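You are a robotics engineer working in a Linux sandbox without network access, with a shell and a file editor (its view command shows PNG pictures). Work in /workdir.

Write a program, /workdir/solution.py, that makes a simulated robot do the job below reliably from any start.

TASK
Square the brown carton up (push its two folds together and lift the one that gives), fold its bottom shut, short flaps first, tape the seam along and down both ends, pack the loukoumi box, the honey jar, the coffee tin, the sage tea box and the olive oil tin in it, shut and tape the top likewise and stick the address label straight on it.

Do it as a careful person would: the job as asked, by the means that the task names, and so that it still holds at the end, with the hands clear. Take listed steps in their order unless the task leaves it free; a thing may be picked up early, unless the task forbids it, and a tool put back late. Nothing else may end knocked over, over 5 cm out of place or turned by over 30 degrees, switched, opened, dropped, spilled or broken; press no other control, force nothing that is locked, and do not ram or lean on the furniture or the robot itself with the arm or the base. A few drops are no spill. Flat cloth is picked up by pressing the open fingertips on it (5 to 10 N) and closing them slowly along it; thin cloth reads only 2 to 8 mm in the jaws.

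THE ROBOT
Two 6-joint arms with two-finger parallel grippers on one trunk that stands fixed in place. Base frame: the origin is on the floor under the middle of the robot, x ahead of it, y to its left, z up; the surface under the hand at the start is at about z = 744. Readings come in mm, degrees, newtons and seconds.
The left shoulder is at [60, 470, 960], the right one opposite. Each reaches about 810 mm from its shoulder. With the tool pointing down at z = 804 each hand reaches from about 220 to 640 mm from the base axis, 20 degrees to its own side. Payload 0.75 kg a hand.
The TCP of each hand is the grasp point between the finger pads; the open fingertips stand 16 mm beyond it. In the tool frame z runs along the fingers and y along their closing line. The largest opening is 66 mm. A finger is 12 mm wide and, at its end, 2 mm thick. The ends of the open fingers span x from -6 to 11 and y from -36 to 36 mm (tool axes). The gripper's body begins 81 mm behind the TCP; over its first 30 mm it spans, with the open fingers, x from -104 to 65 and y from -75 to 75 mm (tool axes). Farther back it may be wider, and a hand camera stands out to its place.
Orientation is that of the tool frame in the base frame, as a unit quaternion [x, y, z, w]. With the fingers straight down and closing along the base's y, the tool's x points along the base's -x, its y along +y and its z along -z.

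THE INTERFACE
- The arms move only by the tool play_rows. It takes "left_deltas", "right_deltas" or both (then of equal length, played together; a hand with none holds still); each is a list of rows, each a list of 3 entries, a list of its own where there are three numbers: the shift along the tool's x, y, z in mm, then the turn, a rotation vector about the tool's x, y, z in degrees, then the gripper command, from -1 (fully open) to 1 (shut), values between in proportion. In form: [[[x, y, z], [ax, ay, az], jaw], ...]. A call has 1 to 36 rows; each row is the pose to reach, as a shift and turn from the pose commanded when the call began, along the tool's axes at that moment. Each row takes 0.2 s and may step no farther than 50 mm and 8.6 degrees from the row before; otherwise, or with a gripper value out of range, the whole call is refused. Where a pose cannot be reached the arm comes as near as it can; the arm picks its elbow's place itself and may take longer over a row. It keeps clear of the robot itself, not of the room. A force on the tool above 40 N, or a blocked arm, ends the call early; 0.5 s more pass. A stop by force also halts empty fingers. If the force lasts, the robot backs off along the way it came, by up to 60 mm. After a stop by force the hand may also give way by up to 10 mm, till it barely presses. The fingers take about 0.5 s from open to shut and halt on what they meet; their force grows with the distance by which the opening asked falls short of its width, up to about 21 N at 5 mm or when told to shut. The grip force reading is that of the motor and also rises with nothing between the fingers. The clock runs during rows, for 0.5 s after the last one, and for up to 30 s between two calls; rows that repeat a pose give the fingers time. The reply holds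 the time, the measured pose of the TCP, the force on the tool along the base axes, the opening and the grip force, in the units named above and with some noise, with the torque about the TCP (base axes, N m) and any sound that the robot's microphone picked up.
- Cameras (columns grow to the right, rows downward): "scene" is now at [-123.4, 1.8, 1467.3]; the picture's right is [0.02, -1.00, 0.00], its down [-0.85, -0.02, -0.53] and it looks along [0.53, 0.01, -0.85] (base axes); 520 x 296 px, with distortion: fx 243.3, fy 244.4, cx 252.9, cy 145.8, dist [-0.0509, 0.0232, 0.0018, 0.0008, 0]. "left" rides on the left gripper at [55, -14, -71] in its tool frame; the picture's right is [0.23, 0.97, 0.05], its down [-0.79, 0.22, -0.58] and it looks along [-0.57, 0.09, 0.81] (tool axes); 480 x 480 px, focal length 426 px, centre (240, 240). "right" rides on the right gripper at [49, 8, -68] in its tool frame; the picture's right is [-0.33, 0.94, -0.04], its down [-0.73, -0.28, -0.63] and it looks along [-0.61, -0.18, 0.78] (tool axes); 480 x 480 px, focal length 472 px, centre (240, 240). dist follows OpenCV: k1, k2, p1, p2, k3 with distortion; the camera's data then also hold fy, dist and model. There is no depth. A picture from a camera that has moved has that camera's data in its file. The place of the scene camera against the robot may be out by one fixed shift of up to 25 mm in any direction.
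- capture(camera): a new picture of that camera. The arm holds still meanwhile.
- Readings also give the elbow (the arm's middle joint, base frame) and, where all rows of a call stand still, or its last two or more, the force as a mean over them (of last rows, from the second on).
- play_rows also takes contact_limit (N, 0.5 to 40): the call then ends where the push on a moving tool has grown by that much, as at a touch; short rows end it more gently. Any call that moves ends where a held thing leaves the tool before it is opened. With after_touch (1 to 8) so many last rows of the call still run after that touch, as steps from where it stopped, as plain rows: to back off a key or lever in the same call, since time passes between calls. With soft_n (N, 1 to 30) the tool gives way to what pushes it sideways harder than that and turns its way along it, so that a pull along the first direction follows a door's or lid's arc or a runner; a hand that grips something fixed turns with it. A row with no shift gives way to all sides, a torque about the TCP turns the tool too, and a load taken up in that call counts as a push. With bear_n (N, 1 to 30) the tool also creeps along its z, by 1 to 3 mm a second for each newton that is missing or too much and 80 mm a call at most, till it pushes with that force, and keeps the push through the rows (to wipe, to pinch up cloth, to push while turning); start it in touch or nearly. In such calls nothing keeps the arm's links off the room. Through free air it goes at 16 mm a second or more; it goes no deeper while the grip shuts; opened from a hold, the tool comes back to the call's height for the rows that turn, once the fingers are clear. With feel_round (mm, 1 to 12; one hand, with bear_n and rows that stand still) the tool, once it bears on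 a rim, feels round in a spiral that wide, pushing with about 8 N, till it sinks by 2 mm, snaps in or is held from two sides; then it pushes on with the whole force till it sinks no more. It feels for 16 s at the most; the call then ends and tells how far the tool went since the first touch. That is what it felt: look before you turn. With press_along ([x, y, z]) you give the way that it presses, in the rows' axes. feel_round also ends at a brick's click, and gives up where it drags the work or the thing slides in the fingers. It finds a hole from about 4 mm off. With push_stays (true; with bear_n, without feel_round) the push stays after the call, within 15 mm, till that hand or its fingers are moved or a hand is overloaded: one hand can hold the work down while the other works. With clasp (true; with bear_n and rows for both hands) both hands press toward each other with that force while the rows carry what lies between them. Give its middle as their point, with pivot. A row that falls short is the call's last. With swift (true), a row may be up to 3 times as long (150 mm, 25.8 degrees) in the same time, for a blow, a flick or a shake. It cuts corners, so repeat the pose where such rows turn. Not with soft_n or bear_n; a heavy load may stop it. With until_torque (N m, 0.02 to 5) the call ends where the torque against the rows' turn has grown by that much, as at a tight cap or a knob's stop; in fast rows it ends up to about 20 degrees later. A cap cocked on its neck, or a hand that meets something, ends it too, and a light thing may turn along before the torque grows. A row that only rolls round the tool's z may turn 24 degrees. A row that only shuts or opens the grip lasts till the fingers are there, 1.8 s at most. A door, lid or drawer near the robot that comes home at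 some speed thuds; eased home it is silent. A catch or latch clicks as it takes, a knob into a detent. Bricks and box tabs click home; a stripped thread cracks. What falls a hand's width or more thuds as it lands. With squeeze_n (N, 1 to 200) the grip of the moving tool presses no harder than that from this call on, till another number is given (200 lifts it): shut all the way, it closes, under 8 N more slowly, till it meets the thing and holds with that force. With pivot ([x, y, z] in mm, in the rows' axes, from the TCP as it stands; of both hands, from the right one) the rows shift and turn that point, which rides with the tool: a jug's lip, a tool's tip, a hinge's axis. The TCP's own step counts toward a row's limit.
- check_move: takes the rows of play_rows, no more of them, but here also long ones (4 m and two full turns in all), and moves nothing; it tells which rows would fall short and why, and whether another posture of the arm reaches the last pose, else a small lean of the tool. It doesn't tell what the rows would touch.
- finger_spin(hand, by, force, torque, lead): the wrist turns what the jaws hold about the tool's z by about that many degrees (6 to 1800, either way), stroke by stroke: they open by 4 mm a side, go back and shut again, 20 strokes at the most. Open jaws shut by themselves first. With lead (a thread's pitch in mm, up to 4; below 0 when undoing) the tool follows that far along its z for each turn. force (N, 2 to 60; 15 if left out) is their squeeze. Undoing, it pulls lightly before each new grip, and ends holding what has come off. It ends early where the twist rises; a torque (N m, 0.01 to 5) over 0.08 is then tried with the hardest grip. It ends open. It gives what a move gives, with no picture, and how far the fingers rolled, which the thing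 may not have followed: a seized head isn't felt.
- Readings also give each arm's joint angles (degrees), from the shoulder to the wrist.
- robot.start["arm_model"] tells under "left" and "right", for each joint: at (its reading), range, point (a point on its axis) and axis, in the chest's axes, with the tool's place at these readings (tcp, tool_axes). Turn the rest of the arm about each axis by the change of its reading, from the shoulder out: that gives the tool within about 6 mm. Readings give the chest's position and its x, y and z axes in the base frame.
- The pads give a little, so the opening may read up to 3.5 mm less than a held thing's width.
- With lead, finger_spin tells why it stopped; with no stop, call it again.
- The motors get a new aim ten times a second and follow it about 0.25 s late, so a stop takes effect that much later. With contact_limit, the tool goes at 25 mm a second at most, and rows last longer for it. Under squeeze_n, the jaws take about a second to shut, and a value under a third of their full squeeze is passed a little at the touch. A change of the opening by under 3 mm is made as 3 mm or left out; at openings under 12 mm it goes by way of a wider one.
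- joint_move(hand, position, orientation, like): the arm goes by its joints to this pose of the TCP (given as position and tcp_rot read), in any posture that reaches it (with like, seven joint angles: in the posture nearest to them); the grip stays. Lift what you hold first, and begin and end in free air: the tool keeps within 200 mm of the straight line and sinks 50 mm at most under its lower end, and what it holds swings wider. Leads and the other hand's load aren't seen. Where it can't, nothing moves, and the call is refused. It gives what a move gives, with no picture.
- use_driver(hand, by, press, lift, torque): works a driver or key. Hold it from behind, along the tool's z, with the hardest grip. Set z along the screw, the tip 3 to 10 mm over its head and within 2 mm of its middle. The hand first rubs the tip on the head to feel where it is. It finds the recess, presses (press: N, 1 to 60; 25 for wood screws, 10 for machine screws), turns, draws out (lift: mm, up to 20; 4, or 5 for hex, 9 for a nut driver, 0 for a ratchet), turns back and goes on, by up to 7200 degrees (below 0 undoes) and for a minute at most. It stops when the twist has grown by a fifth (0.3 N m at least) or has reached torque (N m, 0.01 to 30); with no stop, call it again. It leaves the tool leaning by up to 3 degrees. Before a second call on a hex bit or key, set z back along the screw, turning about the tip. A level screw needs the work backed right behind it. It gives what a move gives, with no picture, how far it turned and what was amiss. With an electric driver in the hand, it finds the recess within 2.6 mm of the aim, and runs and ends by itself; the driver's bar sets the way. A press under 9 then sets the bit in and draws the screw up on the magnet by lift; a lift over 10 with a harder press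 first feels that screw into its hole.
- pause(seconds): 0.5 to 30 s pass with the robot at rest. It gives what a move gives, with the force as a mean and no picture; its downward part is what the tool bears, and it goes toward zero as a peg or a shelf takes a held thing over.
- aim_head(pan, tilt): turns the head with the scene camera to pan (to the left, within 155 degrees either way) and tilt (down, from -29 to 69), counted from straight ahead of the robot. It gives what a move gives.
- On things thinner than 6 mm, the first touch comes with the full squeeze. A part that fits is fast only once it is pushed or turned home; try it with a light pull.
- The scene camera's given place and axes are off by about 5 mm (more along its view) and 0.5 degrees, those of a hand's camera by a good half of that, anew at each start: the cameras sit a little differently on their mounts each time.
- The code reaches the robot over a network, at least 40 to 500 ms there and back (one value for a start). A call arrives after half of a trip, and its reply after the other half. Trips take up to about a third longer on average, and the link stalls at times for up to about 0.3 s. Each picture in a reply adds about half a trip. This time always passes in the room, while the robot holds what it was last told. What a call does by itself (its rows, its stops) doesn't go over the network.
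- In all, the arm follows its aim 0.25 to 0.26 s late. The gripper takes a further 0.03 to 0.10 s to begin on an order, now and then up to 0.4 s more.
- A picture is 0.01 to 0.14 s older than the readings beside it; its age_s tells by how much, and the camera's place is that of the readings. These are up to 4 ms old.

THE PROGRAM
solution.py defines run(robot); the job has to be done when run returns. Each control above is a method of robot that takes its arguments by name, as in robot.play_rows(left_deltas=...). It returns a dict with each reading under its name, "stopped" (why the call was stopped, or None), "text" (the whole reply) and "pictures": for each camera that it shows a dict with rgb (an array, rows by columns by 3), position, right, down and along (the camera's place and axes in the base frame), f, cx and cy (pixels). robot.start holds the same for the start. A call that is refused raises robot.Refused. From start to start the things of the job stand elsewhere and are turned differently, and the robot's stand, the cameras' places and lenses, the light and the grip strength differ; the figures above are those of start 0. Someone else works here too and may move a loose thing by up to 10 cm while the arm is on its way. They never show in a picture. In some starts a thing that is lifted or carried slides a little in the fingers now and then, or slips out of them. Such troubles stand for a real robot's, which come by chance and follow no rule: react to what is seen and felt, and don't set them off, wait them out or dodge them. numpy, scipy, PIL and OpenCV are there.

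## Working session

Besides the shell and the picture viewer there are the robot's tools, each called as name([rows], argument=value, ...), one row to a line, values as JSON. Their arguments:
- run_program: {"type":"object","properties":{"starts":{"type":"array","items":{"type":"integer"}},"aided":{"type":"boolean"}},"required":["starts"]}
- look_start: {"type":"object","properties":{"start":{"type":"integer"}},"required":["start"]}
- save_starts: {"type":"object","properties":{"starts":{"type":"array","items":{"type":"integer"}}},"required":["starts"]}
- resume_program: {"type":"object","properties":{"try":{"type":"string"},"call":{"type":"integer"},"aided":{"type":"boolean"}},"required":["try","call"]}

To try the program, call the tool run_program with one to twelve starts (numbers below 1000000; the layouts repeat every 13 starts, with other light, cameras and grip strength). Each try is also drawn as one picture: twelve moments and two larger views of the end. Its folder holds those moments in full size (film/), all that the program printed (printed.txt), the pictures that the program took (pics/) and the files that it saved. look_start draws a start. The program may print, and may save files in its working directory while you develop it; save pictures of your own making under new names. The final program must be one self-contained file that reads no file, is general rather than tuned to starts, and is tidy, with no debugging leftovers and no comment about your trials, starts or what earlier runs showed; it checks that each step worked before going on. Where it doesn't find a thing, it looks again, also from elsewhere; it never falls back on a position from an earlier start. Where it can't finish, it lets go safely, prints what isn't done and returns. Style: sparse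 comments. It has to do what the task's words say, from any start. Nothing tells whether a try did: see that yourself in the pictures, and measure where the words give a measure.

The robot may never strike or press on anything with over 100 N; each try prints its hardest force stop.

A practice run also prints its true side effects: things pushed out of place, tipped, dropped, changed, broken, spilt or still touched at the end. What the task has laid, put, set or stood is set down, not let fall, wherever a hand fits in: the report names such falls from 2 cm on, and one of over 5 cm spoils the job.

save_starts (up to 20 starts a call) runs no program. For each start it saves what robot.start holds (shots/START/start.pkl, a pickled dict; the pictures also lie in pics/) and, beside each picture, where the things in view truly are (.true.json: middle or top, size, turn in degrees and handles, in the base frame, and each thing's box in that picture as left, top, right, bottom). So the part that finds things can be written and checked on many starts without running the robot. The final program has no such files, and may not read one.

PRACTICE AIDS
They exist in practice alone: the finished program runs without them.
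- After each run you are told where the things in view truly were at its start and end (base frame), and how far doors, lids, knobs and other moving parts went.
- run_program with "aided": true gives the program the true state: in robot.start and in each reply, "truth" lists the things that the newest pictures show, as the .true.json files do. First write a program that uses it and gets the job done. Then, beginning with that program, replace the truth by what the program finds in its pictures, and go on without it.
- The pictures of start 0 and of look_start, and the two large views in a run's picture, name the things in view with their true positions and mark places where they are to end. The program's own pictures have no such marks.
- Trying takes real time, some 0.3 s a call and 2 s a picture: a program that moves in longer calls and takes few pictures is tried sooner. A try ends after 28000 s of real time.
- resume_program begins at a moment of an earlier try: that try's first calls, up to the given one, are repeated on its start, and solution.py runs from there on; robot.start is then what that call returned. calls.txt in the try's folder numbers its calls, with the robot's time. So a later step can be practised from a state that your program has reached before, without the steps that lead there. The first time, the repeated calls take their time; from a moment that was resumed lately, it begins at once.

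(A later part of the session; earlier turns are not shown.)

```bash
cd /workdir && wc -l src/*.py && cat src/sight.py
```

```text
   157 src/calib.py
   108 src/carton.py
   174 src/dev.py
    96 src/dev0.py
   296 src/fit.py
   222 src/job.py
   141 src/kin.py
   107 src/label.py
   207 src/motion.py
   186 src/pack.py
   236 src/plan.py
   110 src/shut.py
   308 src/sight.py
   136 src/square.py
   125 src/tape.py
   123 src/turn.py
  2732 total


# ---------------------------------------------------------------- looking

# Postures from which the hands see the table with their joints spread widely.
SURVEY = {"left": [(-11, -29, 129, 15, 68, -82), (2, 7, 119, 52, 76, -38), (-6, 1, 123, -103, -26, -7),
                   (37, 40, 75, -88, -20, -14), (57, -41, 154, -65, 44, -9), (44, 5, 96, -39, 48, -19),
                   (53, 0, 93, -41, 81, -78), (49, 7, 119, 8, -20, -158), (69, 53, 45, -49, 97, -160),
                   (74, 40, 69, -91, 80, -22), (64, 32, 73, -10, 58, 75), (15, 1, 93, 44, 82, 77)],
          "right": [(-41, 10, 128, 45, 94, -19), (3, -6, 115, -26, 56, -117), (30, 34, 55, 7, 65, -114),
                    (69, 51, 48, -64, 101, -157), (52, -8, 97, -40, 86, -74), (48, 7, 134, -62, 80, 30),
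                    (37, 6, 89, 9, 50, 66), (29, -4, 142, -82, -48, 158), (-15, 1, 130, 78, 48, 135),
                    (8, -10, 102, 46, 82, 78), (-31, -1, 118, 61, 67, 33), (-18, 12, 103, 74, 87, 3)]}


def clear_of_arms(view, arms):
    """The pixels that the robot and what it holds do not cover."""
    mask = np.zeros(view.free.shape, np.uint8)
    for arm in arms:
        centres, radii, _ = arm_balls(arm, arm.true_q, arm.width)
        depth = (centres - view.p) @ view.R[:, 2]
        sizes = (radii + (5 if view.hand == arm.name else 13)) * view.focal[0] / np.maximum(depth, 1)
        for u, size in zip(view.project(centres)[depth > radii + 8], sizes[depth > radii + 8]):
            cv2.circle(mask, tuple(u.round().astype(int).tolist()), int(size) + 1, 1, -1)
    if not view.hand:
        cv2.fillPoly(mask, [view.project([(x, y * side, 830) for x, side in ((155, 1), (-20, -1))
                                          for y in range(-700, 701, 100)]).round().astype(np.int32)], 1)
    return mask == 0


def lid_ahead(thing, views):
    """Of a toppled jar or tin, the lid is the less red end."""
    if not thing.toppled:
        return thing
    ends = thing.p + (grid((0.43, -0.35), (-0.15, 0, 0.15), [0.48]) * thing.size) @ turn_z(thing.yaw).T
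    redder = sum(pick(v.free, v.project(ends)).min() * pick(v.tones[..., 0], v.project(ends)) @ np.repeat([1, -1], 3) for v in views)
    return thing.at(thing.p, thing.yaw + 180 * (redder > 0))


class Sight(Planner):
    def __init__(self, robot):
        super().__init__(robot)
        self.cameras = self.carton = self.gun = self.label = None
        self.blue, self.things, self.moved, self.clutter = {}, {}, set(), np.zeros((0, 2))
        self.sights, self.guesses = [], []

    def look(self, arm=None):
        view = super().look(arm)
        if self.cameras:
            self.cameras.place([view])
            view.tones = tones(view.rgb) - self.blue[view.hand]
        view.free = clear_of_arms(view, self.arms)
        return view

    def tour(self):
        self.table = 744.0
        self.room = {"low": [Box((500, 0, 770), np.eye(3), (900, 2400, 160))],
                     "far": [Box((850, 0, 880), np.eye(3), (420, 2400, 270))]}
        for arm in self.arms:
            self.park(arm, jaw=OPEN)
        self.call("aim_head", pan=-9, tilt=50)
        views = []
        for arm in self.arms:
            for q in SURVEY[arm.name]:
                self.travel(arm, vec(*q))
                views.append(self.look(arm))
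            self.park(arm)
        return views + [self.look()]

    def survey(self):
        views = self.tour()
        found = adjust(views[:-1], feature_tracks(views[:-1]))
        expect(found, "the hand cameras show too little to calibrate the arms")
        self.cameras = Cameras(*found[:2])
        self.take_stock(views)
        for arm in self.arms:
            arm.trim = self.cameras.x[self.cameras.columns(arm.name)]
            self.jump(arm, arm.aim.p, arm.aim.R, arm.solve(arm.aim.p, arm.aim.R, arm.aim_q))

    def take_stock(self, views):
        """Finds the table's colour and all things, and trues the cameras on them."""
        middle = grid(range(330, 720, 8), range(-620, 380, 8), [self.table])
        for hand in ("left", "right", None):
            seen = np.vstack([pick(tones(v.rgb) * v.free[..., None], v.project(middle)) for v in views if v.hand == hand])
            seen = seen[seen[:, 2] > 4.3]
            cool = seen[:, 1] - seen[:, 0]
            self.blue[hand] = np.median(seen[cool > np.percentile(cool, 80) - 0.12], 0)
        for v in views:
            v.tones = tones(v.rgb) - self.blue[v.hand]
        flat = find(carton_model(Carton((400, -150, self.table + BOARD), turn_z(-90), 2.7), 0.1, height=10), views[::2],
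                    range(-160, 200, 20), range(-140, 160, 20), range(-40, 41, 8), reaches=(35, 25, 18, 12, 8, 5))
        fit([flat], views, (30, 20, 12, 8), self.cameras)
        expect(flat.match > 0.3, "the carton is not to be seen")
        self.table = flat.carton(flat.x).p[2] - BOARD
        rest = without(views, flat.shape(flat.x))
        models = [self.search(name, rest) for name in (GUN, LABEL, *GOODS)]
        models = [m for m in models if m.match > 0.35]
        fit([flat, *models], views, (8, 5, 4, 3), self.cameras)
        self.carton = flat.carton(flat.x)
        self.table = self.carton.p[2] - BOARD
        leaflet = find(leaflet_model(self.table), rest, range(560, 1060, 20), range(-500, 200, 20), range(-24, 25, 12),
                       reaches=(80, 60, 45, 30, 18, 12, 8))
        R = turn_z(leaflet.x[2]) @ turn_y(29)
        self.room = {"leaflet": [Box(vec(*leaflet.x[:2], self.table) + R @ vec(60, 0, 151), R, (140, 450, 320))]}
        for m in models:
            self.note(m.thing(m.x))
        self.map_table(views)
        return flat, leaflet, models  # DEV

    def search(self, name, views, fallen=False):
        """Looks for a thing wherever such a thing may be; with fallen, also for it lying on its side."""
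        def model(size, toppled=False):
            thing = Thing(name, (0, 0, self.table + (75.5 if name == LABEL else size[2] / 2)), 0, size, toppled)
            return thing_model(thing, 0.001 if name in self.things else 0.06)

        size = {GUN: (307, 125, 58), LABEL: (76, 114, 0.2)}.get(name) or GOODS[name][0]
        a, b, h = size = self.things[name].upright().size if name in self.things else size
        if name == GUN:
            return find(model(size), views, range(230, 780, 16), range(-780, -330, 16), range(-84, 109, 12), range(-60, 61, 20))
        if name == LABEL:
            return find(model(size), views, range(350, 800, 10), range(-120, 400, 10), range(-135, -44, 15))
        area = views, range(200, 800, 8), range(-260, 520, 8)
        found = [find(model(size), *area, spins=range(0, 180, 180 if a == b else 30))]
        if fallen and found[0].match < 0.75:
            found += [find(model(side, h > a), *area, spins=range(0, 180, 30))
                      for side in ({(h, a, b), (h, b, a)} if h > a else [(a, h, b)])]
        return max(found, key=lambda m: m.match + 0.08 * (m is found[0]))

    def note(self, thing):
        R = turn_z(thing.yaw)
        self.things[thing.name], self.room[thing.name] = thing, [thing.box()]
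        if thing.name == GUN:
            self.room[GUN] = [Box(thing.p + R @ vec(*at, 0), R, size) for at, size in GUN_BLOCKS]
        if thing.name == LABEL:
            self.room["feeder"] = [Box(thing.p + R @ vec(0, 25.5, -38.5), R, (120, 118, 74))]
        return thing

    def map_table(self, views):
        """Notes the places at which there is no table, or something unknown on it."""
        xs, ys = range(100, 1000, 10), range(-1000, 800, 10)
        places = grid(xs, ys, [self.table])
        seen = np.array([pick(v.free, v.project(places)) * (1 if v.hand else 2) for v in views])
        blue = np.array([pick(painted(v, ("table",)), v.project(places)) for v in views])
        bare = ((seen * blue).sum(0) > 0.4 * seen.sum(0) + 0.1).reshape(len(xs), -1).astype(np.uint8)
        _, parts, stats, _ = cv2.connectedComponentsWithStats(cv2.morphologyEx(bare, cv2.MORPH_OPEN, np.ones((4, 4))))
        large = 1 + np.flatnonzero(stats[1:, 4] > 0.25 * stats[1:, 4].max())
        top = cv2.fillConvexPoly(0 * bare, cv2.convexHull(cv2.findNonZero(np.isin(parts, large).astype(np.uint8))), 1)
        known = (distance(places, self.obstacles() + self.carton.boxes()) < 60).reshape(bare.shape)
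        strange = cv2.morphologyEx(((bare == 0) & ~known).astype(np.uint8), cv2.MORPH_OPEN, np.ones((3, 3)))
        self.clutter = places[((top == 0) | (strange > 0)).ravel(), :2]

    def table_at(self, p):
        return np.linalg.norm(self.clutter - p[:2], axis=1).min() - 5

    def room_at(self, p):
        return min(self.table_at(p), distance(p, self.obstacles()))

    def glance(self, target, radius):
        """Pictures from the head and from each hand that faces the target."""
        views = [self.look()]
        for arm in self.arms:
            to = (target - arm.p) @ arm.R - arm.mount[0]
            if unit(to) @ arm.mount[1][:, 2] > cosd(24 + np.degrees(np.arctan2(radius, norm(to)))):
                views.append(self.look(arm))
        return views

    def others(self, name=None):
        """The shapes of what stands on the table, but for one thing."""
        models = [thing_model(thing) for key, thing in self.things.items() if key != name and key in self.room]
        return [part for m in models for part in m.shape(m.x)]

    def see_carton(self, opening=1.5):
        c = self.carton
        flaps = [0.1 if c.flaps[w, HEAD] > 89.5 or c.opening < 10 else 0.6 + abs(c.flaps[w, HEAD]) / 12 for w in range(4)]
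        model, views = carton_model(c, opening, flaps), without(self.glance(c.middle, 110), self.others())
        best = copy(model)
        fit([best], views, (26, 20, 14, 10, 7, 5, 3))
        if best.match < 0.6:
            span = range(-140, 141, 14)
            best = max(best, find(model, views, span, span, range(-30, 31, 10)), key=lambda m: m.match)
        expect(best.match > 0.45, "the carton is not as expected")
        self.carton, self.sights, self.guesses = best.carton(best.x), views, []
        return self.carton

    def carton_states(self):
        """The states that the carton may be in once it is let go."""
        states = [c for c in (self.carton, *self.guesses) if c]
        for c in states[:1]:
            if not c.lying:
                states += [c.folded(*flaps) for flaps in ((0, 50, 0), (0, 86, 52), (52, 86, 52))]
            elif c.stand > 100:
                states += [c.but(opening=2.7), c.but(opening=33), c.but({(LEFT, HEAD): 36}, 81)]
        return states

    def find_carton(self):
        """After a mishap: which of the states that the carton may be in it is in, and where."""
        found = []
        at, boxes = vec(*self.carton.middle[:2], self.table + 60), [Box((450, -170, self.table), np.eye(3), (440, 500, 540))]
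        hands = [self.look(self.face(arm, at + vec(-70, 250 * arm.side, 330), at, boxes)) for arm in self.arms]
        for arm in self.arms:
            self.park(arm, boxes)
        views, span = without([self.look(), *hands], self.others()), range(-140, 141, 14)
        for c in self.carton_states():
            flaps = [0.1 if c.opening < 10 or min(c.flaps[w, HEAD] for w in range(4)) > 89.5 else 8] * 4
            model = find(carton_model(c, 0.1 + 4 * (c.opening > 10), flaps), views, span, span, range(-40, 41, 10))
            found.append((model.match, model.carton(model.x)))
        match, carton = max(found, key=lambda f: f[0])
        expect(match > 0.45, "the carton is not as expected")
        self.carton, self.guesses = carton, []

    def check_carton(self):
        """Makes sure that nobody has moved the carton, and keeps track of the other things."""
        c, view = self.carton, self.look()
        model = carton_model(c, 0.5, [0.1 + abs(c.flaps[wall, HEAD]) / 20 for wall in range(4)])
        fit([model], without([view], self.others()), (20, 14, 10, 7, 5))
        self.debug("still", 100 * model.match, model.tries, model.x[:3])  # DEV
        expect(model.match > 0.3 and norm(model.x[:3] * [1, 1, 2]) < 10 or model.tries < 40, "the carton has moved")
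        views = without([view], carton_parts(c))
        for name in self.things.keys() & self.room.keys():
            old = thing_model(self.things[name])
            fit([old], views, (6, 5))
            if old.match < 0.3 and old.tries > 14:
                new = self.search(name, without(views, self.others(name)))
                if new.match > 0.5 and new.hits > old.hits + 16 and 12 < norm(new.x[:2] - old.mean[:2]) < 130:
                    self.debug("lost", name, 100 * new.match, new.x[:3], self.things[name].p)  # DEV
                    self.moved.add(self.note(new.thing(new.x)).name)

    def contrast(self, patch, around, weights):
        """How much a patch of the carton (in its axes) stood out in the latest pictures."""
        c, found = self.carton, [0]
        for v in self.sights:
            pixels = [v.project(c.middle + points @ c.R.T) for points in (patch, around)]
            normal = c.R @ (np.sign(patch[0]) * (np.ptp(patch, axis=0) == 0))
            seen = [pick(v.tones @ weights, u)[pick(v.free, u) > 0.99] for u in pixels]
            if unit(v.p - c.middle - c.R @ patch[0]) @ normal > 0.25 and all(len(s) > 0.4 * len(u) for s, u in zip(seen, pixels)):
                found.append(np.median(seen[0]) - np.median(seen[1]))
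        return max(found)

    def see_thing(self, name):
        """Where the thing is now; if it has been moved, the hands have a closer look."""
        if name in self.things.keys() - self.moved and self.in_place(name, without([self.look()], carton_parts(self.carton))):
            return self.note(self.things[name])
        self.moved.discard(name)
        return self.seek(name)

    def in_place(self, name, views):
        """False only where the pictures show that it is not."""
        model = thing_model(self.things[name])
        fit([model], views, (12, 8, 5))
        return model.match > 0.35 and norm((model.x - model.mean)[:2]) < 6 or model.tries < 14

    def check_thing(self, name):
        if not self.in_place(name, without(self.glance(self.things[name].p, 0), carton_parts(self.carton))):
            self.moved.add(self.note(self.things[name]).name)
            raise Trouble(f"the {name} has moved")

    def seek(self, name):
        boxes, views = self.carton.boxes() + [Box((500, 0, self.table), np.eye(3), (900, 2000, 160))], []
        self.room.pop(name, None)
        for arm in self.arms:
            self.park(arm, self.carton.boxes(), OPEN)
        views.append(self.look())
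        for sight in ([], [(400, 250), (600, 200)], [(400, -100), (600, -100), (450, -550)]):
            for x, y in sight:
                at = vec(x, y, self.table)
                views.append(self.look(self.face(self.left if y > 0 else self.right, at + vec(-90, 0, 380), at, boxes)))
            model = self.search(name, without(views, carton_parts(self.carton) + self.others(name)), True)
            if model.match > 0.25:
                at = model.thing(model.x).p
                arm = self.left if at[1] > 0 else self.right
                for side in (-40, 40):
                    eye = at + 130 * turn_z(heading(shoulder(arm.name) - at) + side)[:, 0] + 240 * Z
                    views.append(self.look(self.face(arm, eye, at, boxes)))
                self.park(arm, boxes)
                model = self.search(name, without(views, carton_parts(self.carton)), True)
                if model.match > 0.4:
                    return self.note(lid_ahead(model.thing(model.x), views))
        raise Trouble(f"the {name} is not to be seen")

    def confirm(self, arm, thing, slack=12):
        """By how much the thing lies off its noted place, as the hand above it sees it."""
        model = thing_model(thing)
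        model.spread[:3] = 6
        fit([model], without([self.look(arm)], carton_parts(self.carton)), (14, 10, 6, 4, 3))
        seen = self.things[thing.name] = model.thing(model.x)
        if model.match < 0.15 and model.tries > 15 or max(norm(seen.p - thing.p), abs(seen.yaw - thing.yaw)) > slack:
            self.moved.add(self.note(seen).name)
            raise Trouble(f"the {thing.name} has moved")
        return seen.p - thing.p

    def see_gun(self):
        """How the gun hangs in the jaws, but for its droop, which goes when the roller bears."""
        arm = self.right

        def shape(x):
            p, R = hanging(*x)
            p, R = arm.p + arm.R @ p, arm.R @ R
            return gun_parts(p, R) + [p + GUN_PLATE @ R.T]

        model, arm.held = Model(shape, USUAL_HANG, [3, 5, 5, 1], "orange", "red"), []
        model.covered, views = True, [self.look(), self.look(arm)]
        views[1].free = clear_of_arms(views[1], [arm])
        fit([model], views, (26, 20, 14, 10, 7, 5, 3, 2))
        self.hang_gun(*hanging(*model.x[:3]))
        expect(model.match > 0.15 and 15 < arm.width < 30, "the tape gun is not in the hand as expected")

    def hang_gun(self, p, R):
        self.gun, self.right.held = (p, R), [(*(p + R @ ball[:3]), ball[3]) for ball in GUN_BALLS]
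```

```bash
cd /workdir && cat src/job.py && cat lr && cat e1.py
```

```text
class Job(Labelling):
    def attempt(self, step, *args, tries=6):
        """Does the step, anew after a mishap; where it finds no room, the hands may pass closer to things."""
        self.lenience = 0
        for left in range(tries - 1, -1, -1):
            try:
                if left < tries - 1:
                    self.let_go()
                    self.find_carton()
                return step(*args)
            except Trouble as why:
                if not left:
                    raise
                print(f"Once more, as {why}.")
                self.lenience += 3 * str(why).startswith("there is no")

    def let_go(self):
        """Puts back what the hands hold and takes them out of the way."""
        boxes = [box for c in self.carton_states() for box in c.boxes()]
        for arm in self.arms:
            if arm is self.right and self.gun and arm.width > 15:
                self.withdraw(arm, boxes)
                self.put_gun_back()
            arm.load, arm.push_at, arm.held = 0.0, np.zeros(3), []
            self.jaws(arm, jaw_for(arm.width + 12), squeeze_n=200)
            self.withdraw(arm, boxes)
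        self.gun = None
        for arm in self.arms:
            self.park(arm, boxes, OPEN)

    def best_place(self, places, steps, fair, patience=40):
        """Of these places, each with a cost, the one at which the steps can be done best."""
        found = []
        for cost, place in sorted(places, key=lambda place: place[0])[:10 * patience]:
            if len(found) >= patience or any(merit > fair - cost for merit, _ in found):
                break
            with suppress(Trouble):
                rehearsal = Rehearsal(self, self.carton)
                steps(rehearsal, place)
                found.append((rehearsal.merit - cost, place))
        expect(found, "there is no room to work on the carton")
        self.rating = max(found, key=lambda f: f[0])
        return self.rating[1]

    def free_slide(self, goal):
        """Whether the carton can be slid there without meeting anything."""
        c = self.carton
        rim = np.vstack([b.p + (grid((-1, -.5, 0, .5, 1), (-1, 0, 1), [0]) * b.half) @ b.R.T for b in c.boxes()]) - c.middle
        path = np.array([c.middle + t * (goal.middle - c.middle) + rim @ turn_z(t * wrap(goal.yaw - c.yaw)).T
                         for t in np.linspace(0, 1, 5)])
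        gaps = np.array([distance(path, [b]).min(1) for b in self.obstacles() if b is not PLATFORM])
        return (gaps >= np.minimum(gaps[:, :1] - 1, 15)).all() and path[-1, :, 0].min() > 165

    def place_for_squaring(self):
        c, places = self.carton, []
        for dx, dy, yaw in product(range(-140, 141, 20), range(-120, 121, 20), (c.yaw, -84, -93, -102)):
            k = c.moved(c.middle + vec(dx, dy, 0), turn_z(yaw - c.yaw))
            stretch = norm(k.p - 120 * k.R[:, 0] - shoulder("left"))
            if stretch < 740 and all(self.table_at(k.p + k.R @ vec(s, -55, 0)) > 8 for s in (-130, 80, 290)) and self.free_slide(k):
                away = np.hypot(dx, dy) + 3 * abs(yaw - c.yaw)
                places.append((1.5 * (away > 0) + 0.015 * away + 0.05 * max(stretch - 660, 0) + 0.1 * abs(yaw + 92), k))

        def steps(job, place):
            job.carton = place
            job.unfold()
            job.lock()
            if not np.allclose(place.p, c.p):
                self.plan_drag(place)

        return self.best_place(places, steps, -15.5)

    def at_best_spot(self, steps, near=(390, -160), patience=4):
        """Does the steps at the spot for the standing carton where they go best."""
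        spots = []
        for x, y in product(range(340, 541, 25), range(-100, -301, -25)):
            p = vec(x, y, self.table + 30)
            room, edge = distance(p, sum(self.room.values(), [])), self.table_at(p)
            if edge > 95:
                spots.append((0.05 * norm(p[:2] - near) + 0.3 * max(180 - room, 0) + 0.15 * max(145 - edge, 0), p))
        return steps(self, self.attempt(self.best_place, spots, steps, 0, patience))

    def square_up(self):
        for _ in range(5 * (self.carton.opening < 10)):
            goal = self.place_for_squaring()
            if np.allclose(goal.p, self.carton.p):
                break
            self.drag(goal)
        if self.carton.opening < 68:
            self.unfold()
            self.lock()

    def fold(self, spot):
        if self.carton.lying:
            self.stand_up(spot)
            self.fold_left_flap()
            self.let_go_of_flap()
        else:
            self.place(spot)
        if self.carton.flaps[FRONT, HEAD] < 42:
            self.fold_flaps()
        expect(all(self.carton.flaps[wall, HEAD] > (30, 60)[wall % 2] for wall in range(4)), "the flaps are not all folded in")

    def tape(self, spot, slack):
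        self.place(spot, slack)
        self.lay_strip()

    def turn_over(self, spot):
        if self.carton.stand > 100:
            self.place(spot, 35)
            self.lay_over()

    def set_upright(self, spot):
        if self.carton.lying:
            self.stand_up(spot)
            self.let_go_of_flap()
        self.place(spot, 30)

    def pack_at(self, spot, name):
        self.see_carton()
        self.place(spot, 30)
        self.pack(name)

    def shut(self, spot):
        self.attempt(self.fold, spot)
        self.attempt(self.tape, spot, 30)

    def tape_other_end(self, spot):
        self.carton = self.carton.half_turned()
        self.attempt(self.tape, spot, 12)
        self.attempt(self.turn_over, spot)

    def fill(self, spot):
        self.attempt(self.set_upright, spot)
        for name in GOODS:
            self.attempt(self.pack_at, spot, name)
        self.clasp = max(self.clasp, 11)

    def address(self, spot):
        self.attempt(self.place, spot)
        self.check_label(self.attempt(self.lay_label))


class Rehearsal(Job):
    """Plans the steps without moving, to rate a place for the carton."""

    leeway = 0.0

    def __init__(self, job, carton):
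        vars(self).update(vars(job), carton=carton, room=dict(job.room), things=dict(job.things), moved=set(),
                          merit=0.0, ratings={})
        self.left, self.right = self.arms = copy(job.left), copy(job.right)
        for arm in self.arms:
            self.travel(arm, arm.solve(vec(330, 480 * arm.side, 1040), DOWN))

    def attempt(self, step, *args, **how):
        return step(*args)

    def choose(self, *args, **how):
        ways, q = super().choose(*args, **how)
        self.ratings[tuple(q[0])] = self.rating[0] - 1.5
        self.merit += how.get("here", False) * self.rating[0]
        return ways, q

    def travel(self, arm, goal, boxes=(), jaw=None, pace=1.0):
        self.merit += self.ratings.get(tuple(goal), 0)
        _, _, p, R = chain(arm.name, goal)
        self.play({arm: [(Way(p + arm.trim[6:9], R, arm.aim.jaw if jaw is None else jaw), goal, arm.trail, (p, R))]}, {})

    def play(self, rows, options):
        for arm, r in rows.items():
            arm.aim, arm.aim_q, arm.trail, arm.sent = r[-1]
            arm.p, arm.R, arm.width = arm.aim.p, arm.aim.R, 33 * (1 - arm.aim.jaw)

    def grasp(self, arm, name, width, *args):
        self.jaws(arm, jaw_for(width))

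    def see_carton(self, *args, **how):
        return self.carton

    def see_thing(self, name):
        return self.note(self.things[name])

    def confirm(self, *args):
        return np.zeros(3)

    def see_gun(self):
        self.hang_gun(*hanging(*USUAL_HANG))

    def see_label(self, *args):
        return np.zeros(3), 0.0

    def check_carton(self, *args):
        pass

    check_thing = check_strip = check_carton
    spy = check_strip  # DEV


STEPS = {"finding the things": Job.survey,
         "squaring the carton up": lambda job: job.attempt(job.square_up),
         "shutting and taping its bottom": lambda job: job.at_best_spot(Job.shut),
         "taping the bottom's other end": lambda job: job.at_best_spot(Job.tape_other_end),
         "packing": lambda job: job.at_best_spot(Job.fill, (420, -230), 1),
         "shutting and taping its top": lambda job: job.at_best_spot(Job.shut),
         "taping the top's other end": lambda job: job.at_best_spot(Job.tape_other_end),
         "sticking the label on straight": lambda job: job.at_best_spot(Job.address, job.carton.middle[:2])}


def run(robot):
    job, to_do = Job(robot), list(STEPS)
    try:
        while to_do:
            STEPS[to_do[0]](job)
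            del to_do[0]
    except Trouble as why:
        print(f"Stopped, as {why}. Not done: {', '.join(to_do)}.")
        job.label = None
    for _ in range(3):
        with suppress(Trouble):
            return job.let_go()
#!/bin/bash
# lr RUN FROM TO : compact log of a call range
/workdir/lg $1 | awk -v a=$2 -v b=$3 '{n=($1=="==")?$2:$1; if (n ~ /^[0-9]+$/) c=n+0} c>=a && c<=b' | grep -v -e ' pic ' -e PRINT | sed -E "s/ q \[[^]]*\]/${Q:+&}/; s/( e \[[^]]*\]) \[[^]]*\]/\1/; s/ \(the readings.*//; s/the force on the tool passed its limit//" | cut -c1-${4:-150}
def main(robot):
    g=Job(robot);g.survey()
    for f in PH: f(g)
    return g
```

```bash
cd /workdir && cat src/plan.py src/pack.py
```

```text
# ---------------------------------------------------------------- planning

class Box:
    def __init__(self, p, R, size, touch=0.0):
        """touch: how far up from their tips the fingers may meet it."""
        self.p, self.R, self.half, self.touch = np.asarray(p, float), R, np.asarray(size, float) / 2, touch


def touched(boxes, depth=15.0):
    return [Box(b.p, b.R, 2 * b.half, depth) for b in boxes]


def distance(p, boxes):
    return np.min([np.linalg.norm(np.maximum(np.abs((p - b.p) @ b.R) - b.half, 0), axis=-1) for b in boxes], 0)


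PLATFORM = Box((-150, 0, 730), np.eye(3), (670, 1470, 266))    # with the margin that the robot keeps from it
STRIDE = vec(.6, .6, .5, .2, .25, .15)                          # checks for each degree that a joint turns
FINGER_LEVELS = vec(1, 8, 16, 25, 36, 48, 61, 78)
PALM = [(x, y, -86, 14) for x in (-10, 10) for y in (-62, -38, -13, 13, 38, 62)] + \
       [(x, y, z, 17) for x, z in ((-91, -112), (-72, -120)) for y in (-9, 9)] + \
       [(-48, 0, -125, 14), (-10, 0, -116, 32), (0, 0, -155, 36), (0, 0, -200, 30)]


def hand_balls(arm, width):
    """Balls that fill the hand and its load: tool-frame centre, radius and distance from the fingertips."""
    balls = []
    for h in FINGER_LEVELS:
        r, wide = min(1 + 0.15 * h, 10), 22 if h > 70 else 6 + 0.35 * h
        balls += [(2 + x * (wide - r), y * (width / 2 + 0.1 * min(h, 61) + r), TIP - h, r, h)
                  for x in (-1, 1) for y in (-1, 1)]
    lens = arm.mount[0] - 11 * arm.mount[1][:, 2]
    rest = PALM + [(*lens, 15), (lens[0] - 20, lens[1], -86, 8)] + list(arm.held)
    return np.array(balls + [(*b, 999) for b in rest])


def arm_balls(arm, q, width):
    balls = hand_balls(arm, width)
    elbow, wrist, p, R = chain(arm.name, q)
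    t = np.linspace(0.12, 1, 8)[:, None]
    elbow, wrist = elbow[..., None, :], wrist[..., None, :]
    centres = np.concatenate([p[..., None, :] + balls[:, :3] @ np.swapaxes(R, -1, -2), wrist + t * (elbow - wrist),
                              elbow + t[:6:2] * (shoulder(arm.name) - elbow)], -2)
    return centres + arm.trim[6:9], np.r_[balls[:, 3], [30] * 7, [45] * 4], np.r_[balls[:, 4], [999] * 11]


def leaning(tilt, toward, roll=0):
    """Tool axes: fingers tilted from straight down toward a heading, camera below them when not rolled."""
    return turn_z(toward) @ turn_y(180 - tilt) @ turn_z(roll)


def back(way, by, up=0.0, jaw=None):
    return Way(way.p - by * way.R[:, 2] + up * Z, way.R, jaw)


class Planner(Rig):
    leeway, lenience = 6.0, 0.0

    def __init__(self, robot):
        super().__init__(robot)
        self.table, self.room = None, {}
        self.random = np.random.default_rng(0)

    def other(self, arm):
        return self.left if arm is self.right else self.right

    def obstacles(self):
        return sum(self.room.values(), [PLATFORM])

    def clearance(self, arm, q, boxes=(), width=None, mate=None):
        """The least gap between the arm at the postures q and the room, these boxes and the other arm."""
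        c, r, level = arm_balls(arm, q, arm.width if width is None else width)
        c = c.astype(np.float32)
        gap = (c[..., 2] - r - self.table)[..., level > 30].min(-1)
        for b in [*self.obstacles(), *boxes]:
            d = np.abs((c - b.p.astype(np.float32)) @ b.R.astype(np.float32)) - b.half.astype(np.float32)
            out = np.maximum(d, 0)
            d = np.sqrt(np.einsum("...i,...i", out, out)) - r
            gap = np.minimum(gap, d[..., level > b.touch].min(-1))
        if mate is not False:
            other = self.other(arm)
            mate_q, mate_width = mate or (other.aim_q, other.width)
            k, s, _ = arm_balls(other, mate_q, mate_width)
            c, r, k, s = c[..., 8:, :], r[8:], k[..., 8:, :].astype(np.float32), s[8:]
            d = (c * c).sum(-1)[..., None] + (k * k).sum(-1)[..., None, :] - 2 * c @ np.swapaxes(k, -1, -2)
            gap = np.minimum(gap, ((np.sqrt(np.abs(d)) - s).min(-1) - r).min(-1) - 12)
        return gap

    def choose(self, arm, options, boxes=(), width=None, costs=0.0, room=15.0, least=2.0, mate=None, here=False):
        """The best of several paths of equal length, and its postures.

        boxes may hold one list for each waypoint; with here, the path goes on from the arm's present posture."""
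        expect(options, f"there is no place for the {arm.name} hand")
        p, R = np.array([[w.p for w in o] for o in options]), np.array([[w.R for w in o] for o in options])
        q = postures(arm.name, p - arm.trim[6:9], R)
        run = np.concatenate([np.broadcast_to(arm.aim_q, q[:, :, :1].shape), q], 2)
        steps = np.abs(np.diff(run, axis=2)).max(-1)
        slack, bent, elbow = margin(q - arm.trim[:6]).min(-1), np.abs(q[..., 4]).min(-1), q[..., 2].min(-1)
        score = 0.5 * np.minimum(slack - 10, 0) + 0.3 * np.minimum(bent - 25, 0) + 0.3 * np.minimum(elbow - 50, 0)
        score -= costs + 0.01 * steps.sum(-1) + 0.01 * np.abs(q[..., 3]).max(-1)
        score[(slack < 2.5) | (bent < 8) | (steps[..., 0 if here else 1:].max(-1, initial=0) > 75)] = -np.inf
        order = np.argsort(-score, axis=None)
        score, q = score.ravel(), q.reshape(-1, *q.shape[2:])
        order, best, nearest = order[np.isfinite(score[order])], (-np.inf, None), -np.inf
        for first in range(0, len(order), 40):
            batch = order[first:first + 40]
            if score[batch[0]] <= best[0]:
                break
            if len(boxes) and isinstance(boxes[0], list):
                mates = [mate and (np.atleast_2d(mate[0])[min(k, len(np.atleast_2d(mate[0])) - 1)], mate[1])
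                         for k in range(len(boxes))]
                gap = np.min([self.clearance(arm, q[batch, k], b, width, mates[k]) for k, b in enumerate(boxes)], 0)
            else:
                gap = self.clearance(arm, q[batch], boxes, width, mate).min(-1)
            total = np.where(gap >= least - self.lenience, score[batch] + np.minimum(gap - room, 0), -np.inf)
            nearest = max(nearest, gap.max())
            if total.max() > best[0]:
                best = total.max(), batch[total.argmax()], gap[total.argmax()]
        if best[1] is None:
            raise Trouble(f"there is no room for the {arm.name} hand ({nearest:.0f} mm)")
        self.rating = best[0], best[2]
        return options[best[1] % len(options)], q[best[1]]

    def route(self, arm, goal, boxes, width):
        """Postures that lead to the goal without a collision."""
        ends = np.array([arm.aim_q, goal])
        gaps = self.clearance(arm, ends, boxes, width)

        def advance(a, b, room):
            """The last free posture on the straight way from a to b."""
            path = np.linspace(a, b, int(np.abs(b - a) @ STRIDE) + 2)
            need = np.minimum(room, (gaps - 2 + room / 20 * np.abs(path[:, None] - ends) @ STRIDE).min(1))
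            twist = np.cumsum(np.abs(path[:, 4]) < 10) * abs(path[1, 3] - path[0, 3])
            for k in range(0, len(path), 40):
                bad = (self.clearance(arm, path[k:k + 40], boxes, width) < need[k:k + 40]) | (twist[k:k + 40] > 18)
                if bad.any():
                    return path[max(k + bad.argmax() - 4, 0)]
            return b

        def shortened(path, room):
            path = [path[0], *[q for a, b in zip(path, path[1:]) for q in np.linspace(a, b, 4)[1:]]]
            kept = [0]
            while kept[-1] < len(path) - 1:
                kept.append(next((k for k in range(len(path) - 1, kept[-1] + 1, -1)
                                  if advance(path[kept[-1]], path[k], room) is path[k]), kept[-1] + 1))
            return [path[k] for k in kept]

        for room, patience in ((25.0, 60), (14.0, 100), (6.0, 2000)):
            if advance(arm.aim_q, goal, room) is goal:
                return list(ends)
            trees = [[ends[0]]], [[ends[1]]]
            for n in range(patience):
                aim = ends[0] + (goal - ends[0]) * np.clip(self.random.random() + 0.25 * self.random.normal(size=6), 0, 1)
                aim += min(0.4 + n / 30, 1.6) * (self.random.normal(size=6) * vec(15, 15, 18, 25, 30, 25) + vec(-6, -18, 0, 0, 0, 0))
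                aim = np.clip(aim, LIMITS[:, 0] + 8, LIMITS[:, 1] - 8)
                for tree in trees[::1 if n % 2 else -1]:
                    branch = min(tree, key=lambda b: norm((b[-1] - aim) * STRIDE))
                    aim = advance(branch[-1], aim, room)
                    tree.append(branch + [aim])
                if trees[0][-1][-1] is trees[1][-1][-1]:
                    return shortened(shortened(trees[1][-1] + trees[0][-1][-2::-1], room)[::-1], room)
        raise Trouble(f"there is no free way for the {arm.name} arm")

    def travel(self, arm, goal, boxes=(), jaw=None, pace=1.0):
        """Goes to a posture by the joints, around what is in the way."""
        self.resume(arm)
        jaw = arm.aim.jaw if jaw is None else jaw
        corners = self.route(arm, goal, boxes, max(arm.width, 33 * (1 - jaw)))
        rows = [(arm.aim, arm.aim_q, arm.trail, arm.sent)]
        for a, b in zip(corners, corners[1:]):
            _, _, p, R = chain(arm.name, np.linspace(a, b, 21))
            turn = max(norm(logm(u.T @ v)) for u, v in zip(R, R[1:]))
            n = max(20 * np.linalg.norm(np.diff(p, axis=0), axis=1).max() / 35, 20 * turn / 5.8, np.abs(b - a).max() / 9)
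            for q in np.linspace(a, b, int(n / pace) + 2)[1:]:
                _, _, p, R = chain(arm.name, q)
                way = Way(p + arm.trim[6:9], R, jaw)
                trail = np.clip(rows[-1][2] + (q - rows[-1][1]) / 0.15, -1, 1)
                rows.append((way, q, trail, arm.command(q, way, trail)))
        self.play({arm: rows}, {})
        if np.abs(arm.true_q - goal).max() > 30 or norm(arm.p - arm.aim.p) > 8 or norm(logm(arm.R.T @ arm.aim.R)) > 2.5:
            self.jump(arm, arm.aim.p, arm.aim.R, goal)
        arm.learn(0.5)

    def approach(self, arm, options, boxes=(), jaw=None, least=2.0, **how):
        """Chooses a path, if need be one that grazes something, and goes to its beginning; gives the rest of it."""
        width = None if jaw is None else 33 * (1 - jaw)
        try:
            ways, q = self.choose(arm, options, boxes, width, least=least, **how)
        except Trouble:
            ways, q = self.choose(arm, options, boxes, width, least=least - self.leeway, **how)
        self.travel(arm, q[0], boxes[0] if len(boxes) and isinstance(boxes[0], list) else boxes, jaw)
        return ways[1:]

    def withdraw(self, arm, boxes):
        """Backs the hand straight out of whatever it is in."""
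        paths = []
        for by, up in ((0, 1), (0.4, 0.9), (0.7, 0.7), (0.9, 0.3), (1, 0), (1, -0.15)):
            ways, gaps = [], [self.clearance(arm, arm.aim_q, boxes)]
            while gaps[-1] < 25 and len(ways) < 16:
                way = back(ways[-1] if ways else arm.aim, 14 * by, 14 * up)
                q = arm.solve(way.p, way.R, arm.aim_q, 2)
                if q is None:
                    break
                ways.append(way)
                gaps.append(self.clearance(arm, q, boxes))
            paths.append((sum(np.minimum(gaps, 3) - 3) + min(gaps[-1], 25), ways))
        self.move(arm, *max(paths, key=lambda path: path[0])[1], step=10)

    def start_both(self, plans, boxes, jaw):
        """Brings both hands to the beginnings of their paths; gives the rest of these."""
        for arm, (_, q) in plans.items():
            if self.clearance(arm, q[0]) < min(15, self.clearance(arm, q[0], mate=False)) and arm is self.left:
                self.park(self.right, boxes)
            self.travel(arm, q[0], boxes, jaw)
        return {arm: ways[1:] for arm, (ways, _) in plans.items()}

    def park(self, arm, boxes=(), jaw=None):
        home = Way(vec(330, 480 * arm.side, 1040), DOWN)
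        if norm(arm.aim.p - home.p) > 1:
            self.approach(arm, [[home]], boxes, jaw)

    def face(self, arm, eye, target, boxes=()):
        """Points the hand's camera at the target from about this place."""
        options, costs = [], []
        inward = unit((shoulder(arm.name) - eye) * [1, 1, 0])
        for shift in (0, 40, 80, 130, 200):
            for rise in (0, 50, -50):
                at = eye + shift * inward + rise * Z
                for roll in range(0, 360, 20):
                    R = frame(target - at, x=vec(.3, .9, .1)) @ turn_z(roll) @ arm.mount[1].T
                    options.append([Way(at - R @ arm.mount[0], R)])
                    costs.append(0.15 * (shift + abs(rise)))
        self.approach(arm, options, boxes, None if arm.held else OPEN, costs=np.array(costs), room=35, least=15)
        return arm


# ---------------------------------------------------------------- packing

# Where each thing goes in the carton (along, across), and the heading, tilt and sideways lean with which the hand fits in.
LAYOUT = {"loukoumi box": (75, 17, 78, 26, 18), "honey jar": (-72, -39, 230, 33, 0), "coffee tin": (8, -40, 232, 32, 0),
          "sage tea box": (12, 36, 90, 27, 0), "olive oil tin": (-57, 37, 123, 27, 0)}


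def grip(thing, tilt, toward, lean=0):
    """The way down to a grip near the thing's top; with a lean, it comes down beside its place and is turned in on one edge."""
    flat = turn_z(toward)
    M = rot(flat[:, 0], -lean)
    middle = thing.p + (np.abs(M @ flat)[2] - Z) @ thing.size / 2 * Z
    way = Way(middle + (thing.size[2] / 2 - 5 - 0.0022 * tilt ** 2) * M[:, 2], M @ leaning(tilt, toward))
    return [Way(way.p + flat @ vec(-0.7 * lean, lean, up), turn_z(-1.1 * lean) @ way.R) for up in (75, 35 - 1.6 * lean)] + [way]


def carrying(thing, there, tilt, start, turn, height, lean=0):
    """The path that takes a thing there, with its foot at this height between."""
    take, put = grip(thing, tilt, start), grip(there, tilt, start + turn, lean)
    a, b = take[-1].p, put[0].p
    level = a[2] + height - thing.p[2] + thing.size[2] / 2
    over = [Way(vec(*(a + t * (b - a))[:2], level), grip(there, tilt, start + t * turn, t * t * lean)[0].R)
            for t in np.linspace(0, 1, 7)]
    return take + over + put


def righting(thing, there, start, turn, tilt, roll):
    """The path that takes a toppled thing whose top is toward the heading start, and stands it there."""
    def way(t, up):
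        M = turn_z(start + t * turn) @ turn_y(-90 * t)
        return Way(thing.p + t * (there.p - thing.p) + up * Z + M @ vec(12, 0, max(0, 25 - thing.size[2] / 2)),
                   M @ leaning(tilt, 180, roll))

    return [way(*step) for step in ((0, 90), (0, 58), (0, 0), *product(np.linspace(0, 1, 7), [105]), (1, 75), (1, 35), (1, 1))]


class Packing(Handling):
    def carry(self, arm, thing, plan, width, gape, release):
        (ways, q), boxes = plan, self.carton.boxes() + [thing.box()]
        self.park(self.other(arm), boxes)
        self.travel(arm, q[0], boxes, jaw_for(gape))
        self.check_carton()
        self.move(arm, ways[1], step=10, free=True)
        off = self.confirm(arm, thing)
        self.moved.add(thing.name)
        ways = [Way(w.p + off, w.R) for w in ways[:4]] + ways[4:]
        self.move(arm, back(ways[2], 0, 25), ways[2], step=9)
        self.grasp(arm, thing.name, width, 8, 10 if "box" in thing.name else 15)
        try:
            self.move(arm, *ways[3:-3], step=20, free=True)
            self.move(arm, ways[-3], step=12, free=True)
            self.move(arm, *ways[-2:], step=9)
            expect(arm.width > width - 9, f"the {thing.name} has slipped out")
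            expect(arm.p[2] < arm.aim.p[2] + 14, f"the {thing.name} does not go down")
        except Trouble:
            if arm.width > width - 9:
                k = min(range(3, len(ways) - 3), key=lambda k: norm(ways[k].p - arm.p))
                self.move(arm, *ways[k:1:-1], step=12)
            raise
        self.jaws(arm, jaw_for(release), squeeze_n=200)
        self.move(arm, back(ways[-1], 0, 35), ways[-3], ways[-4], step=14)

    def berth(self, thing):
        """The thing at its place in the carton, and the hand's tilt, heading and lean there."""
        c, (s, n, toward, tilt, lean) = self.carton, LAYOUT[thing.name]
        changes = grid((-4, 0, 4), (-8, -4, 0, 4, 8), (-8, -4, 0, 4, 8))
        floor = vec(*c.middle[:2], self.table + 6 + thing.size[2] / 2)
        kinds = [(thing.at(floor + c.R @ vec(s, 0, n + a), 0), tilt + d, c.yaw + toward + b, lean) for a, b, d in changes]
        options = [[back(grip(*kind)[0], 0, up) for up in range(85, -76, -32)] for kind in kinds]
        ways, _ = self.choose(self.right, options, c.boxes(), min(66, thing.size[1] + 20),
                              np.abs(changes) @ [0.4, 0.1, 0.1] * (1 + lean / 3), room=8, least=-8, mate=False)
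        return kinds[options.index(ways)]

    def plan_packing(self, thing, there, tilt, toward, lean):
        options = [carrying(thing, there, tilt, start, (toward - start) % 360 - around, self.table + 205, lean)
                   for start in thing.yaw + np.arange(0, 360, 20 if thing.round else 180) for around in (0, 360)]
        return self.choose(self.right, options, [self.carton.boxes()] * 9 + [[]] * 4, 66, mate=False, room=8, least=3)

    def handovers(self, thing, berth):
        """Free places within both hands' reach from which the right hand can pack this thing."""
        spots, places = [], []
        for x, y in product(range(240, 560, 25), range(-150, 180, 25)):
            p = vec(x, y, thing.p[2] - 1)
            room = min(self.room_at(p), distance(p, self.carton.boxes()) - 45) - thing.size[0] / 2
            if room > 8:
                spots.append((max(norm(p - shoulder(hand)) for hand in SIDE) - 2 * min(room, 45), *p))
        for (cost, *p), yaw in product(sorted(spots)[:40], range(0, 180, 180 if thing.round else 20)):
            with suppress(Trouble):
                self.plan_packing(thing.at(p, yaw), *berth)
                places.append((thing.at(p, yaw), 0.03 * cost - self.rating[0]))
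            if len(places) > (8 if thing.round else 30):
                break
        return places

    def draw_out(self, thing):
        """Takes a hemmed-in thing by one end and draws it along the table into the open."""
        arm, boxes, box = self.left, self.carton.boxes(), thing.box()
        rim = box.p + (grid((-1, -.5, 0, .5, 1), (-1, 0, 1), [0]) * box.half) @ box.R.T
        rim, u = np.vstack([rim, rim + 50 * Z]), box.R[:, 0]

        def room(shift):
            gaps = [distance(rim + t * shift, self.obstacles() + boxes).min() for t in np.linspace(0, 1, 6)]
            return min(gaps[-1], self.table_at(box.p + shift) - 30) * (min(gaps) >= min(gaps[0] - 1, 8))

        shift = max((far * turn_z(a)[:, 0] for a in range(0, 360, 15) for far in (20, 35, 50)), key=room)
        kinds, options = grid((0, 15, 30, 45), (0, 180), (-.7, -.4, .4, .7), (0, -12, 12)), []
        for tilt, turn, end, lean in kinds:
            way = grip(thing, tilt, thing.yaw + turn)[2]
            options.append([Way(way.p + end * box.half[0] * u + t * shift + up * Z, rot(u, lean) @ way.R)
                            for t, up in ((0, 75), (0, 50), (0, 25), (0, 0), (1, 2), (1, 75))])
        ways, q = self.choose(arm, options, boxes, 66, np.abs(kinds) @ [0.02, 0, 3, 0.25], room=8, least=-4, mate=False)
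        self.park(self.right, boxes)
        self.travel(arm, q[0], boxes + [box], OPEN)
        self.check_thing(thing.name)
        self.move(arm, ways[2], step=10, free=True)
        self.move(arm, ways[3], step=8)
        self.grasp(arm, thing.name, thing.size[1], 8, 6)
        self.move(arm, ways[4], step=6)
        self.jaws(arm, OPEN, squeeze_n=200)
        self.move(arm, ways[5])
        self.things[thing.name] = thing.at(thing.p + shift, thing.yaw)
        self.confirm(arm, self.things[thing.name], 99)
        self.park(arm, boxes + [self.things[thing.name].box()])

    def bring_near(self, thing, berth):
        boxes, places, plans = self.carton.boxes(), self.handovers(thing, berth), []
        expect(places, f"there is no place from which to pack the {thing.name}")
        sides = [0] if thing.round or thing.size[0] > 60 else [0, 90]
        for arm, tilt, side, play in product(self.arms, (12, 28, 42, 56, 70), sides, (26, 11)):
            width = thing.size[0 if side else 1]
            gape = min(width + play, 66)
            skews = [0] if thing.round or gape < width + 20 else [0, -20, 20]
            starts = list(product(thing.yaw + side + np.arange(0, 360, 15 if thing.round else 180), skews))
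            ends = [(there, there.yaw + side + k, cost) for there, cost in places
                    for k in range(0, 360, 30 if thing.round else 180)]
            with suppress(Trouble):
                takes = [grip(thing, tilt, start + skew) for start, skew in starts]
                costs = np.array([0.4 * abs(skew) for _, skew in starts])
                start = sum(starts[takes.index(self.choose(arm, takes, boxes, gape, costs, 10, 1, False)[0])])
                merit = self.rating[0] - 0.1 * tilt + 0.3 * (gape - width)
                if all(merit > plan[0] for plan in plans):
                    paths = [carrying(thing, there, tilt, start, wrap(end - start), self.table + 100) for there, end, _ in ends]
                    plan = self.choose(arm, paths, boxes, gape, np.array([e[2] for e in ends]), 10, 1, False)
                    plans.append((merit + self.rating[0], arm, plan, ends[paths.index(plan[0])][0], width, gape))
        if not plans:
            expect(not thing.round, f"there is no way to fetch the {thing.name}")
            return self.draw_out(thing)
        _, arm, plan, there, width, gape = max(plans, key=lambda p: p[0])
        self.carry(arm, thing, plan, width, gape, gape)
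        self.moved.discard(self.note(there.at(there.p + Z, there.yaw)).name)
        self.park(self.left, boxes)

    def stand_again(self, thing, berth):
        boxes, side, plans = self.carton.boxes(), 90 * (thing.size[1] > thing.size[2]), []
        ends = [(there, there.yaw + side + k, cost) for there, cost in self.handovers(thing.upright(), berth)
                for k in range(0, 360, 30 if there.round else 180)]
        for arm, flip, tilt, roll in product(self.arms, (0, 180), (24, 34, 44, 54), (0, 180)):
            start = thing.yaw + flip
            paths = [righting(thing, there, start, wrap(end - start), tilt, roll) for there, end, _ in ends]
            with suppress(Trouble):
                plan = self.choose(arm, paths, boxes, 66, np.array([e[2] for e in ends]), 10, -3, False)
                plans.append((self.rating[0] - flip * (thing.name in CYLINDERS), arm, plan, ends[paths.index(plan[0])][0]))
        if not plans:
            return self.draw_out(thing)
        _, arm, plan, there = max(plans, key=lambda p: p[0])
        self.carry(arm, thing, plan, thing.size[1], 66, 66)
        self.note(there.at(there.p + Z, there.yaw))

    def pack(self, name):
        for _ in range(5):
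            thing = self.see_thing(name)
            del self.room[name]
            berth, plan = self.berth(thing.upright()), None
            if thing.toppled:
                self.stand_again(thing, berth)
                continue
            with suppress(Trouble):
                plan = self.plan_packing(thing, *berth)
            if plan:
                return self.carry(self.right, thing, plan, thing.size[1], 66, thing.size[1] + 12)
            self.bring_near(thing, berth)
        raise Trouble(f"there is no way to pack the {name}")
```

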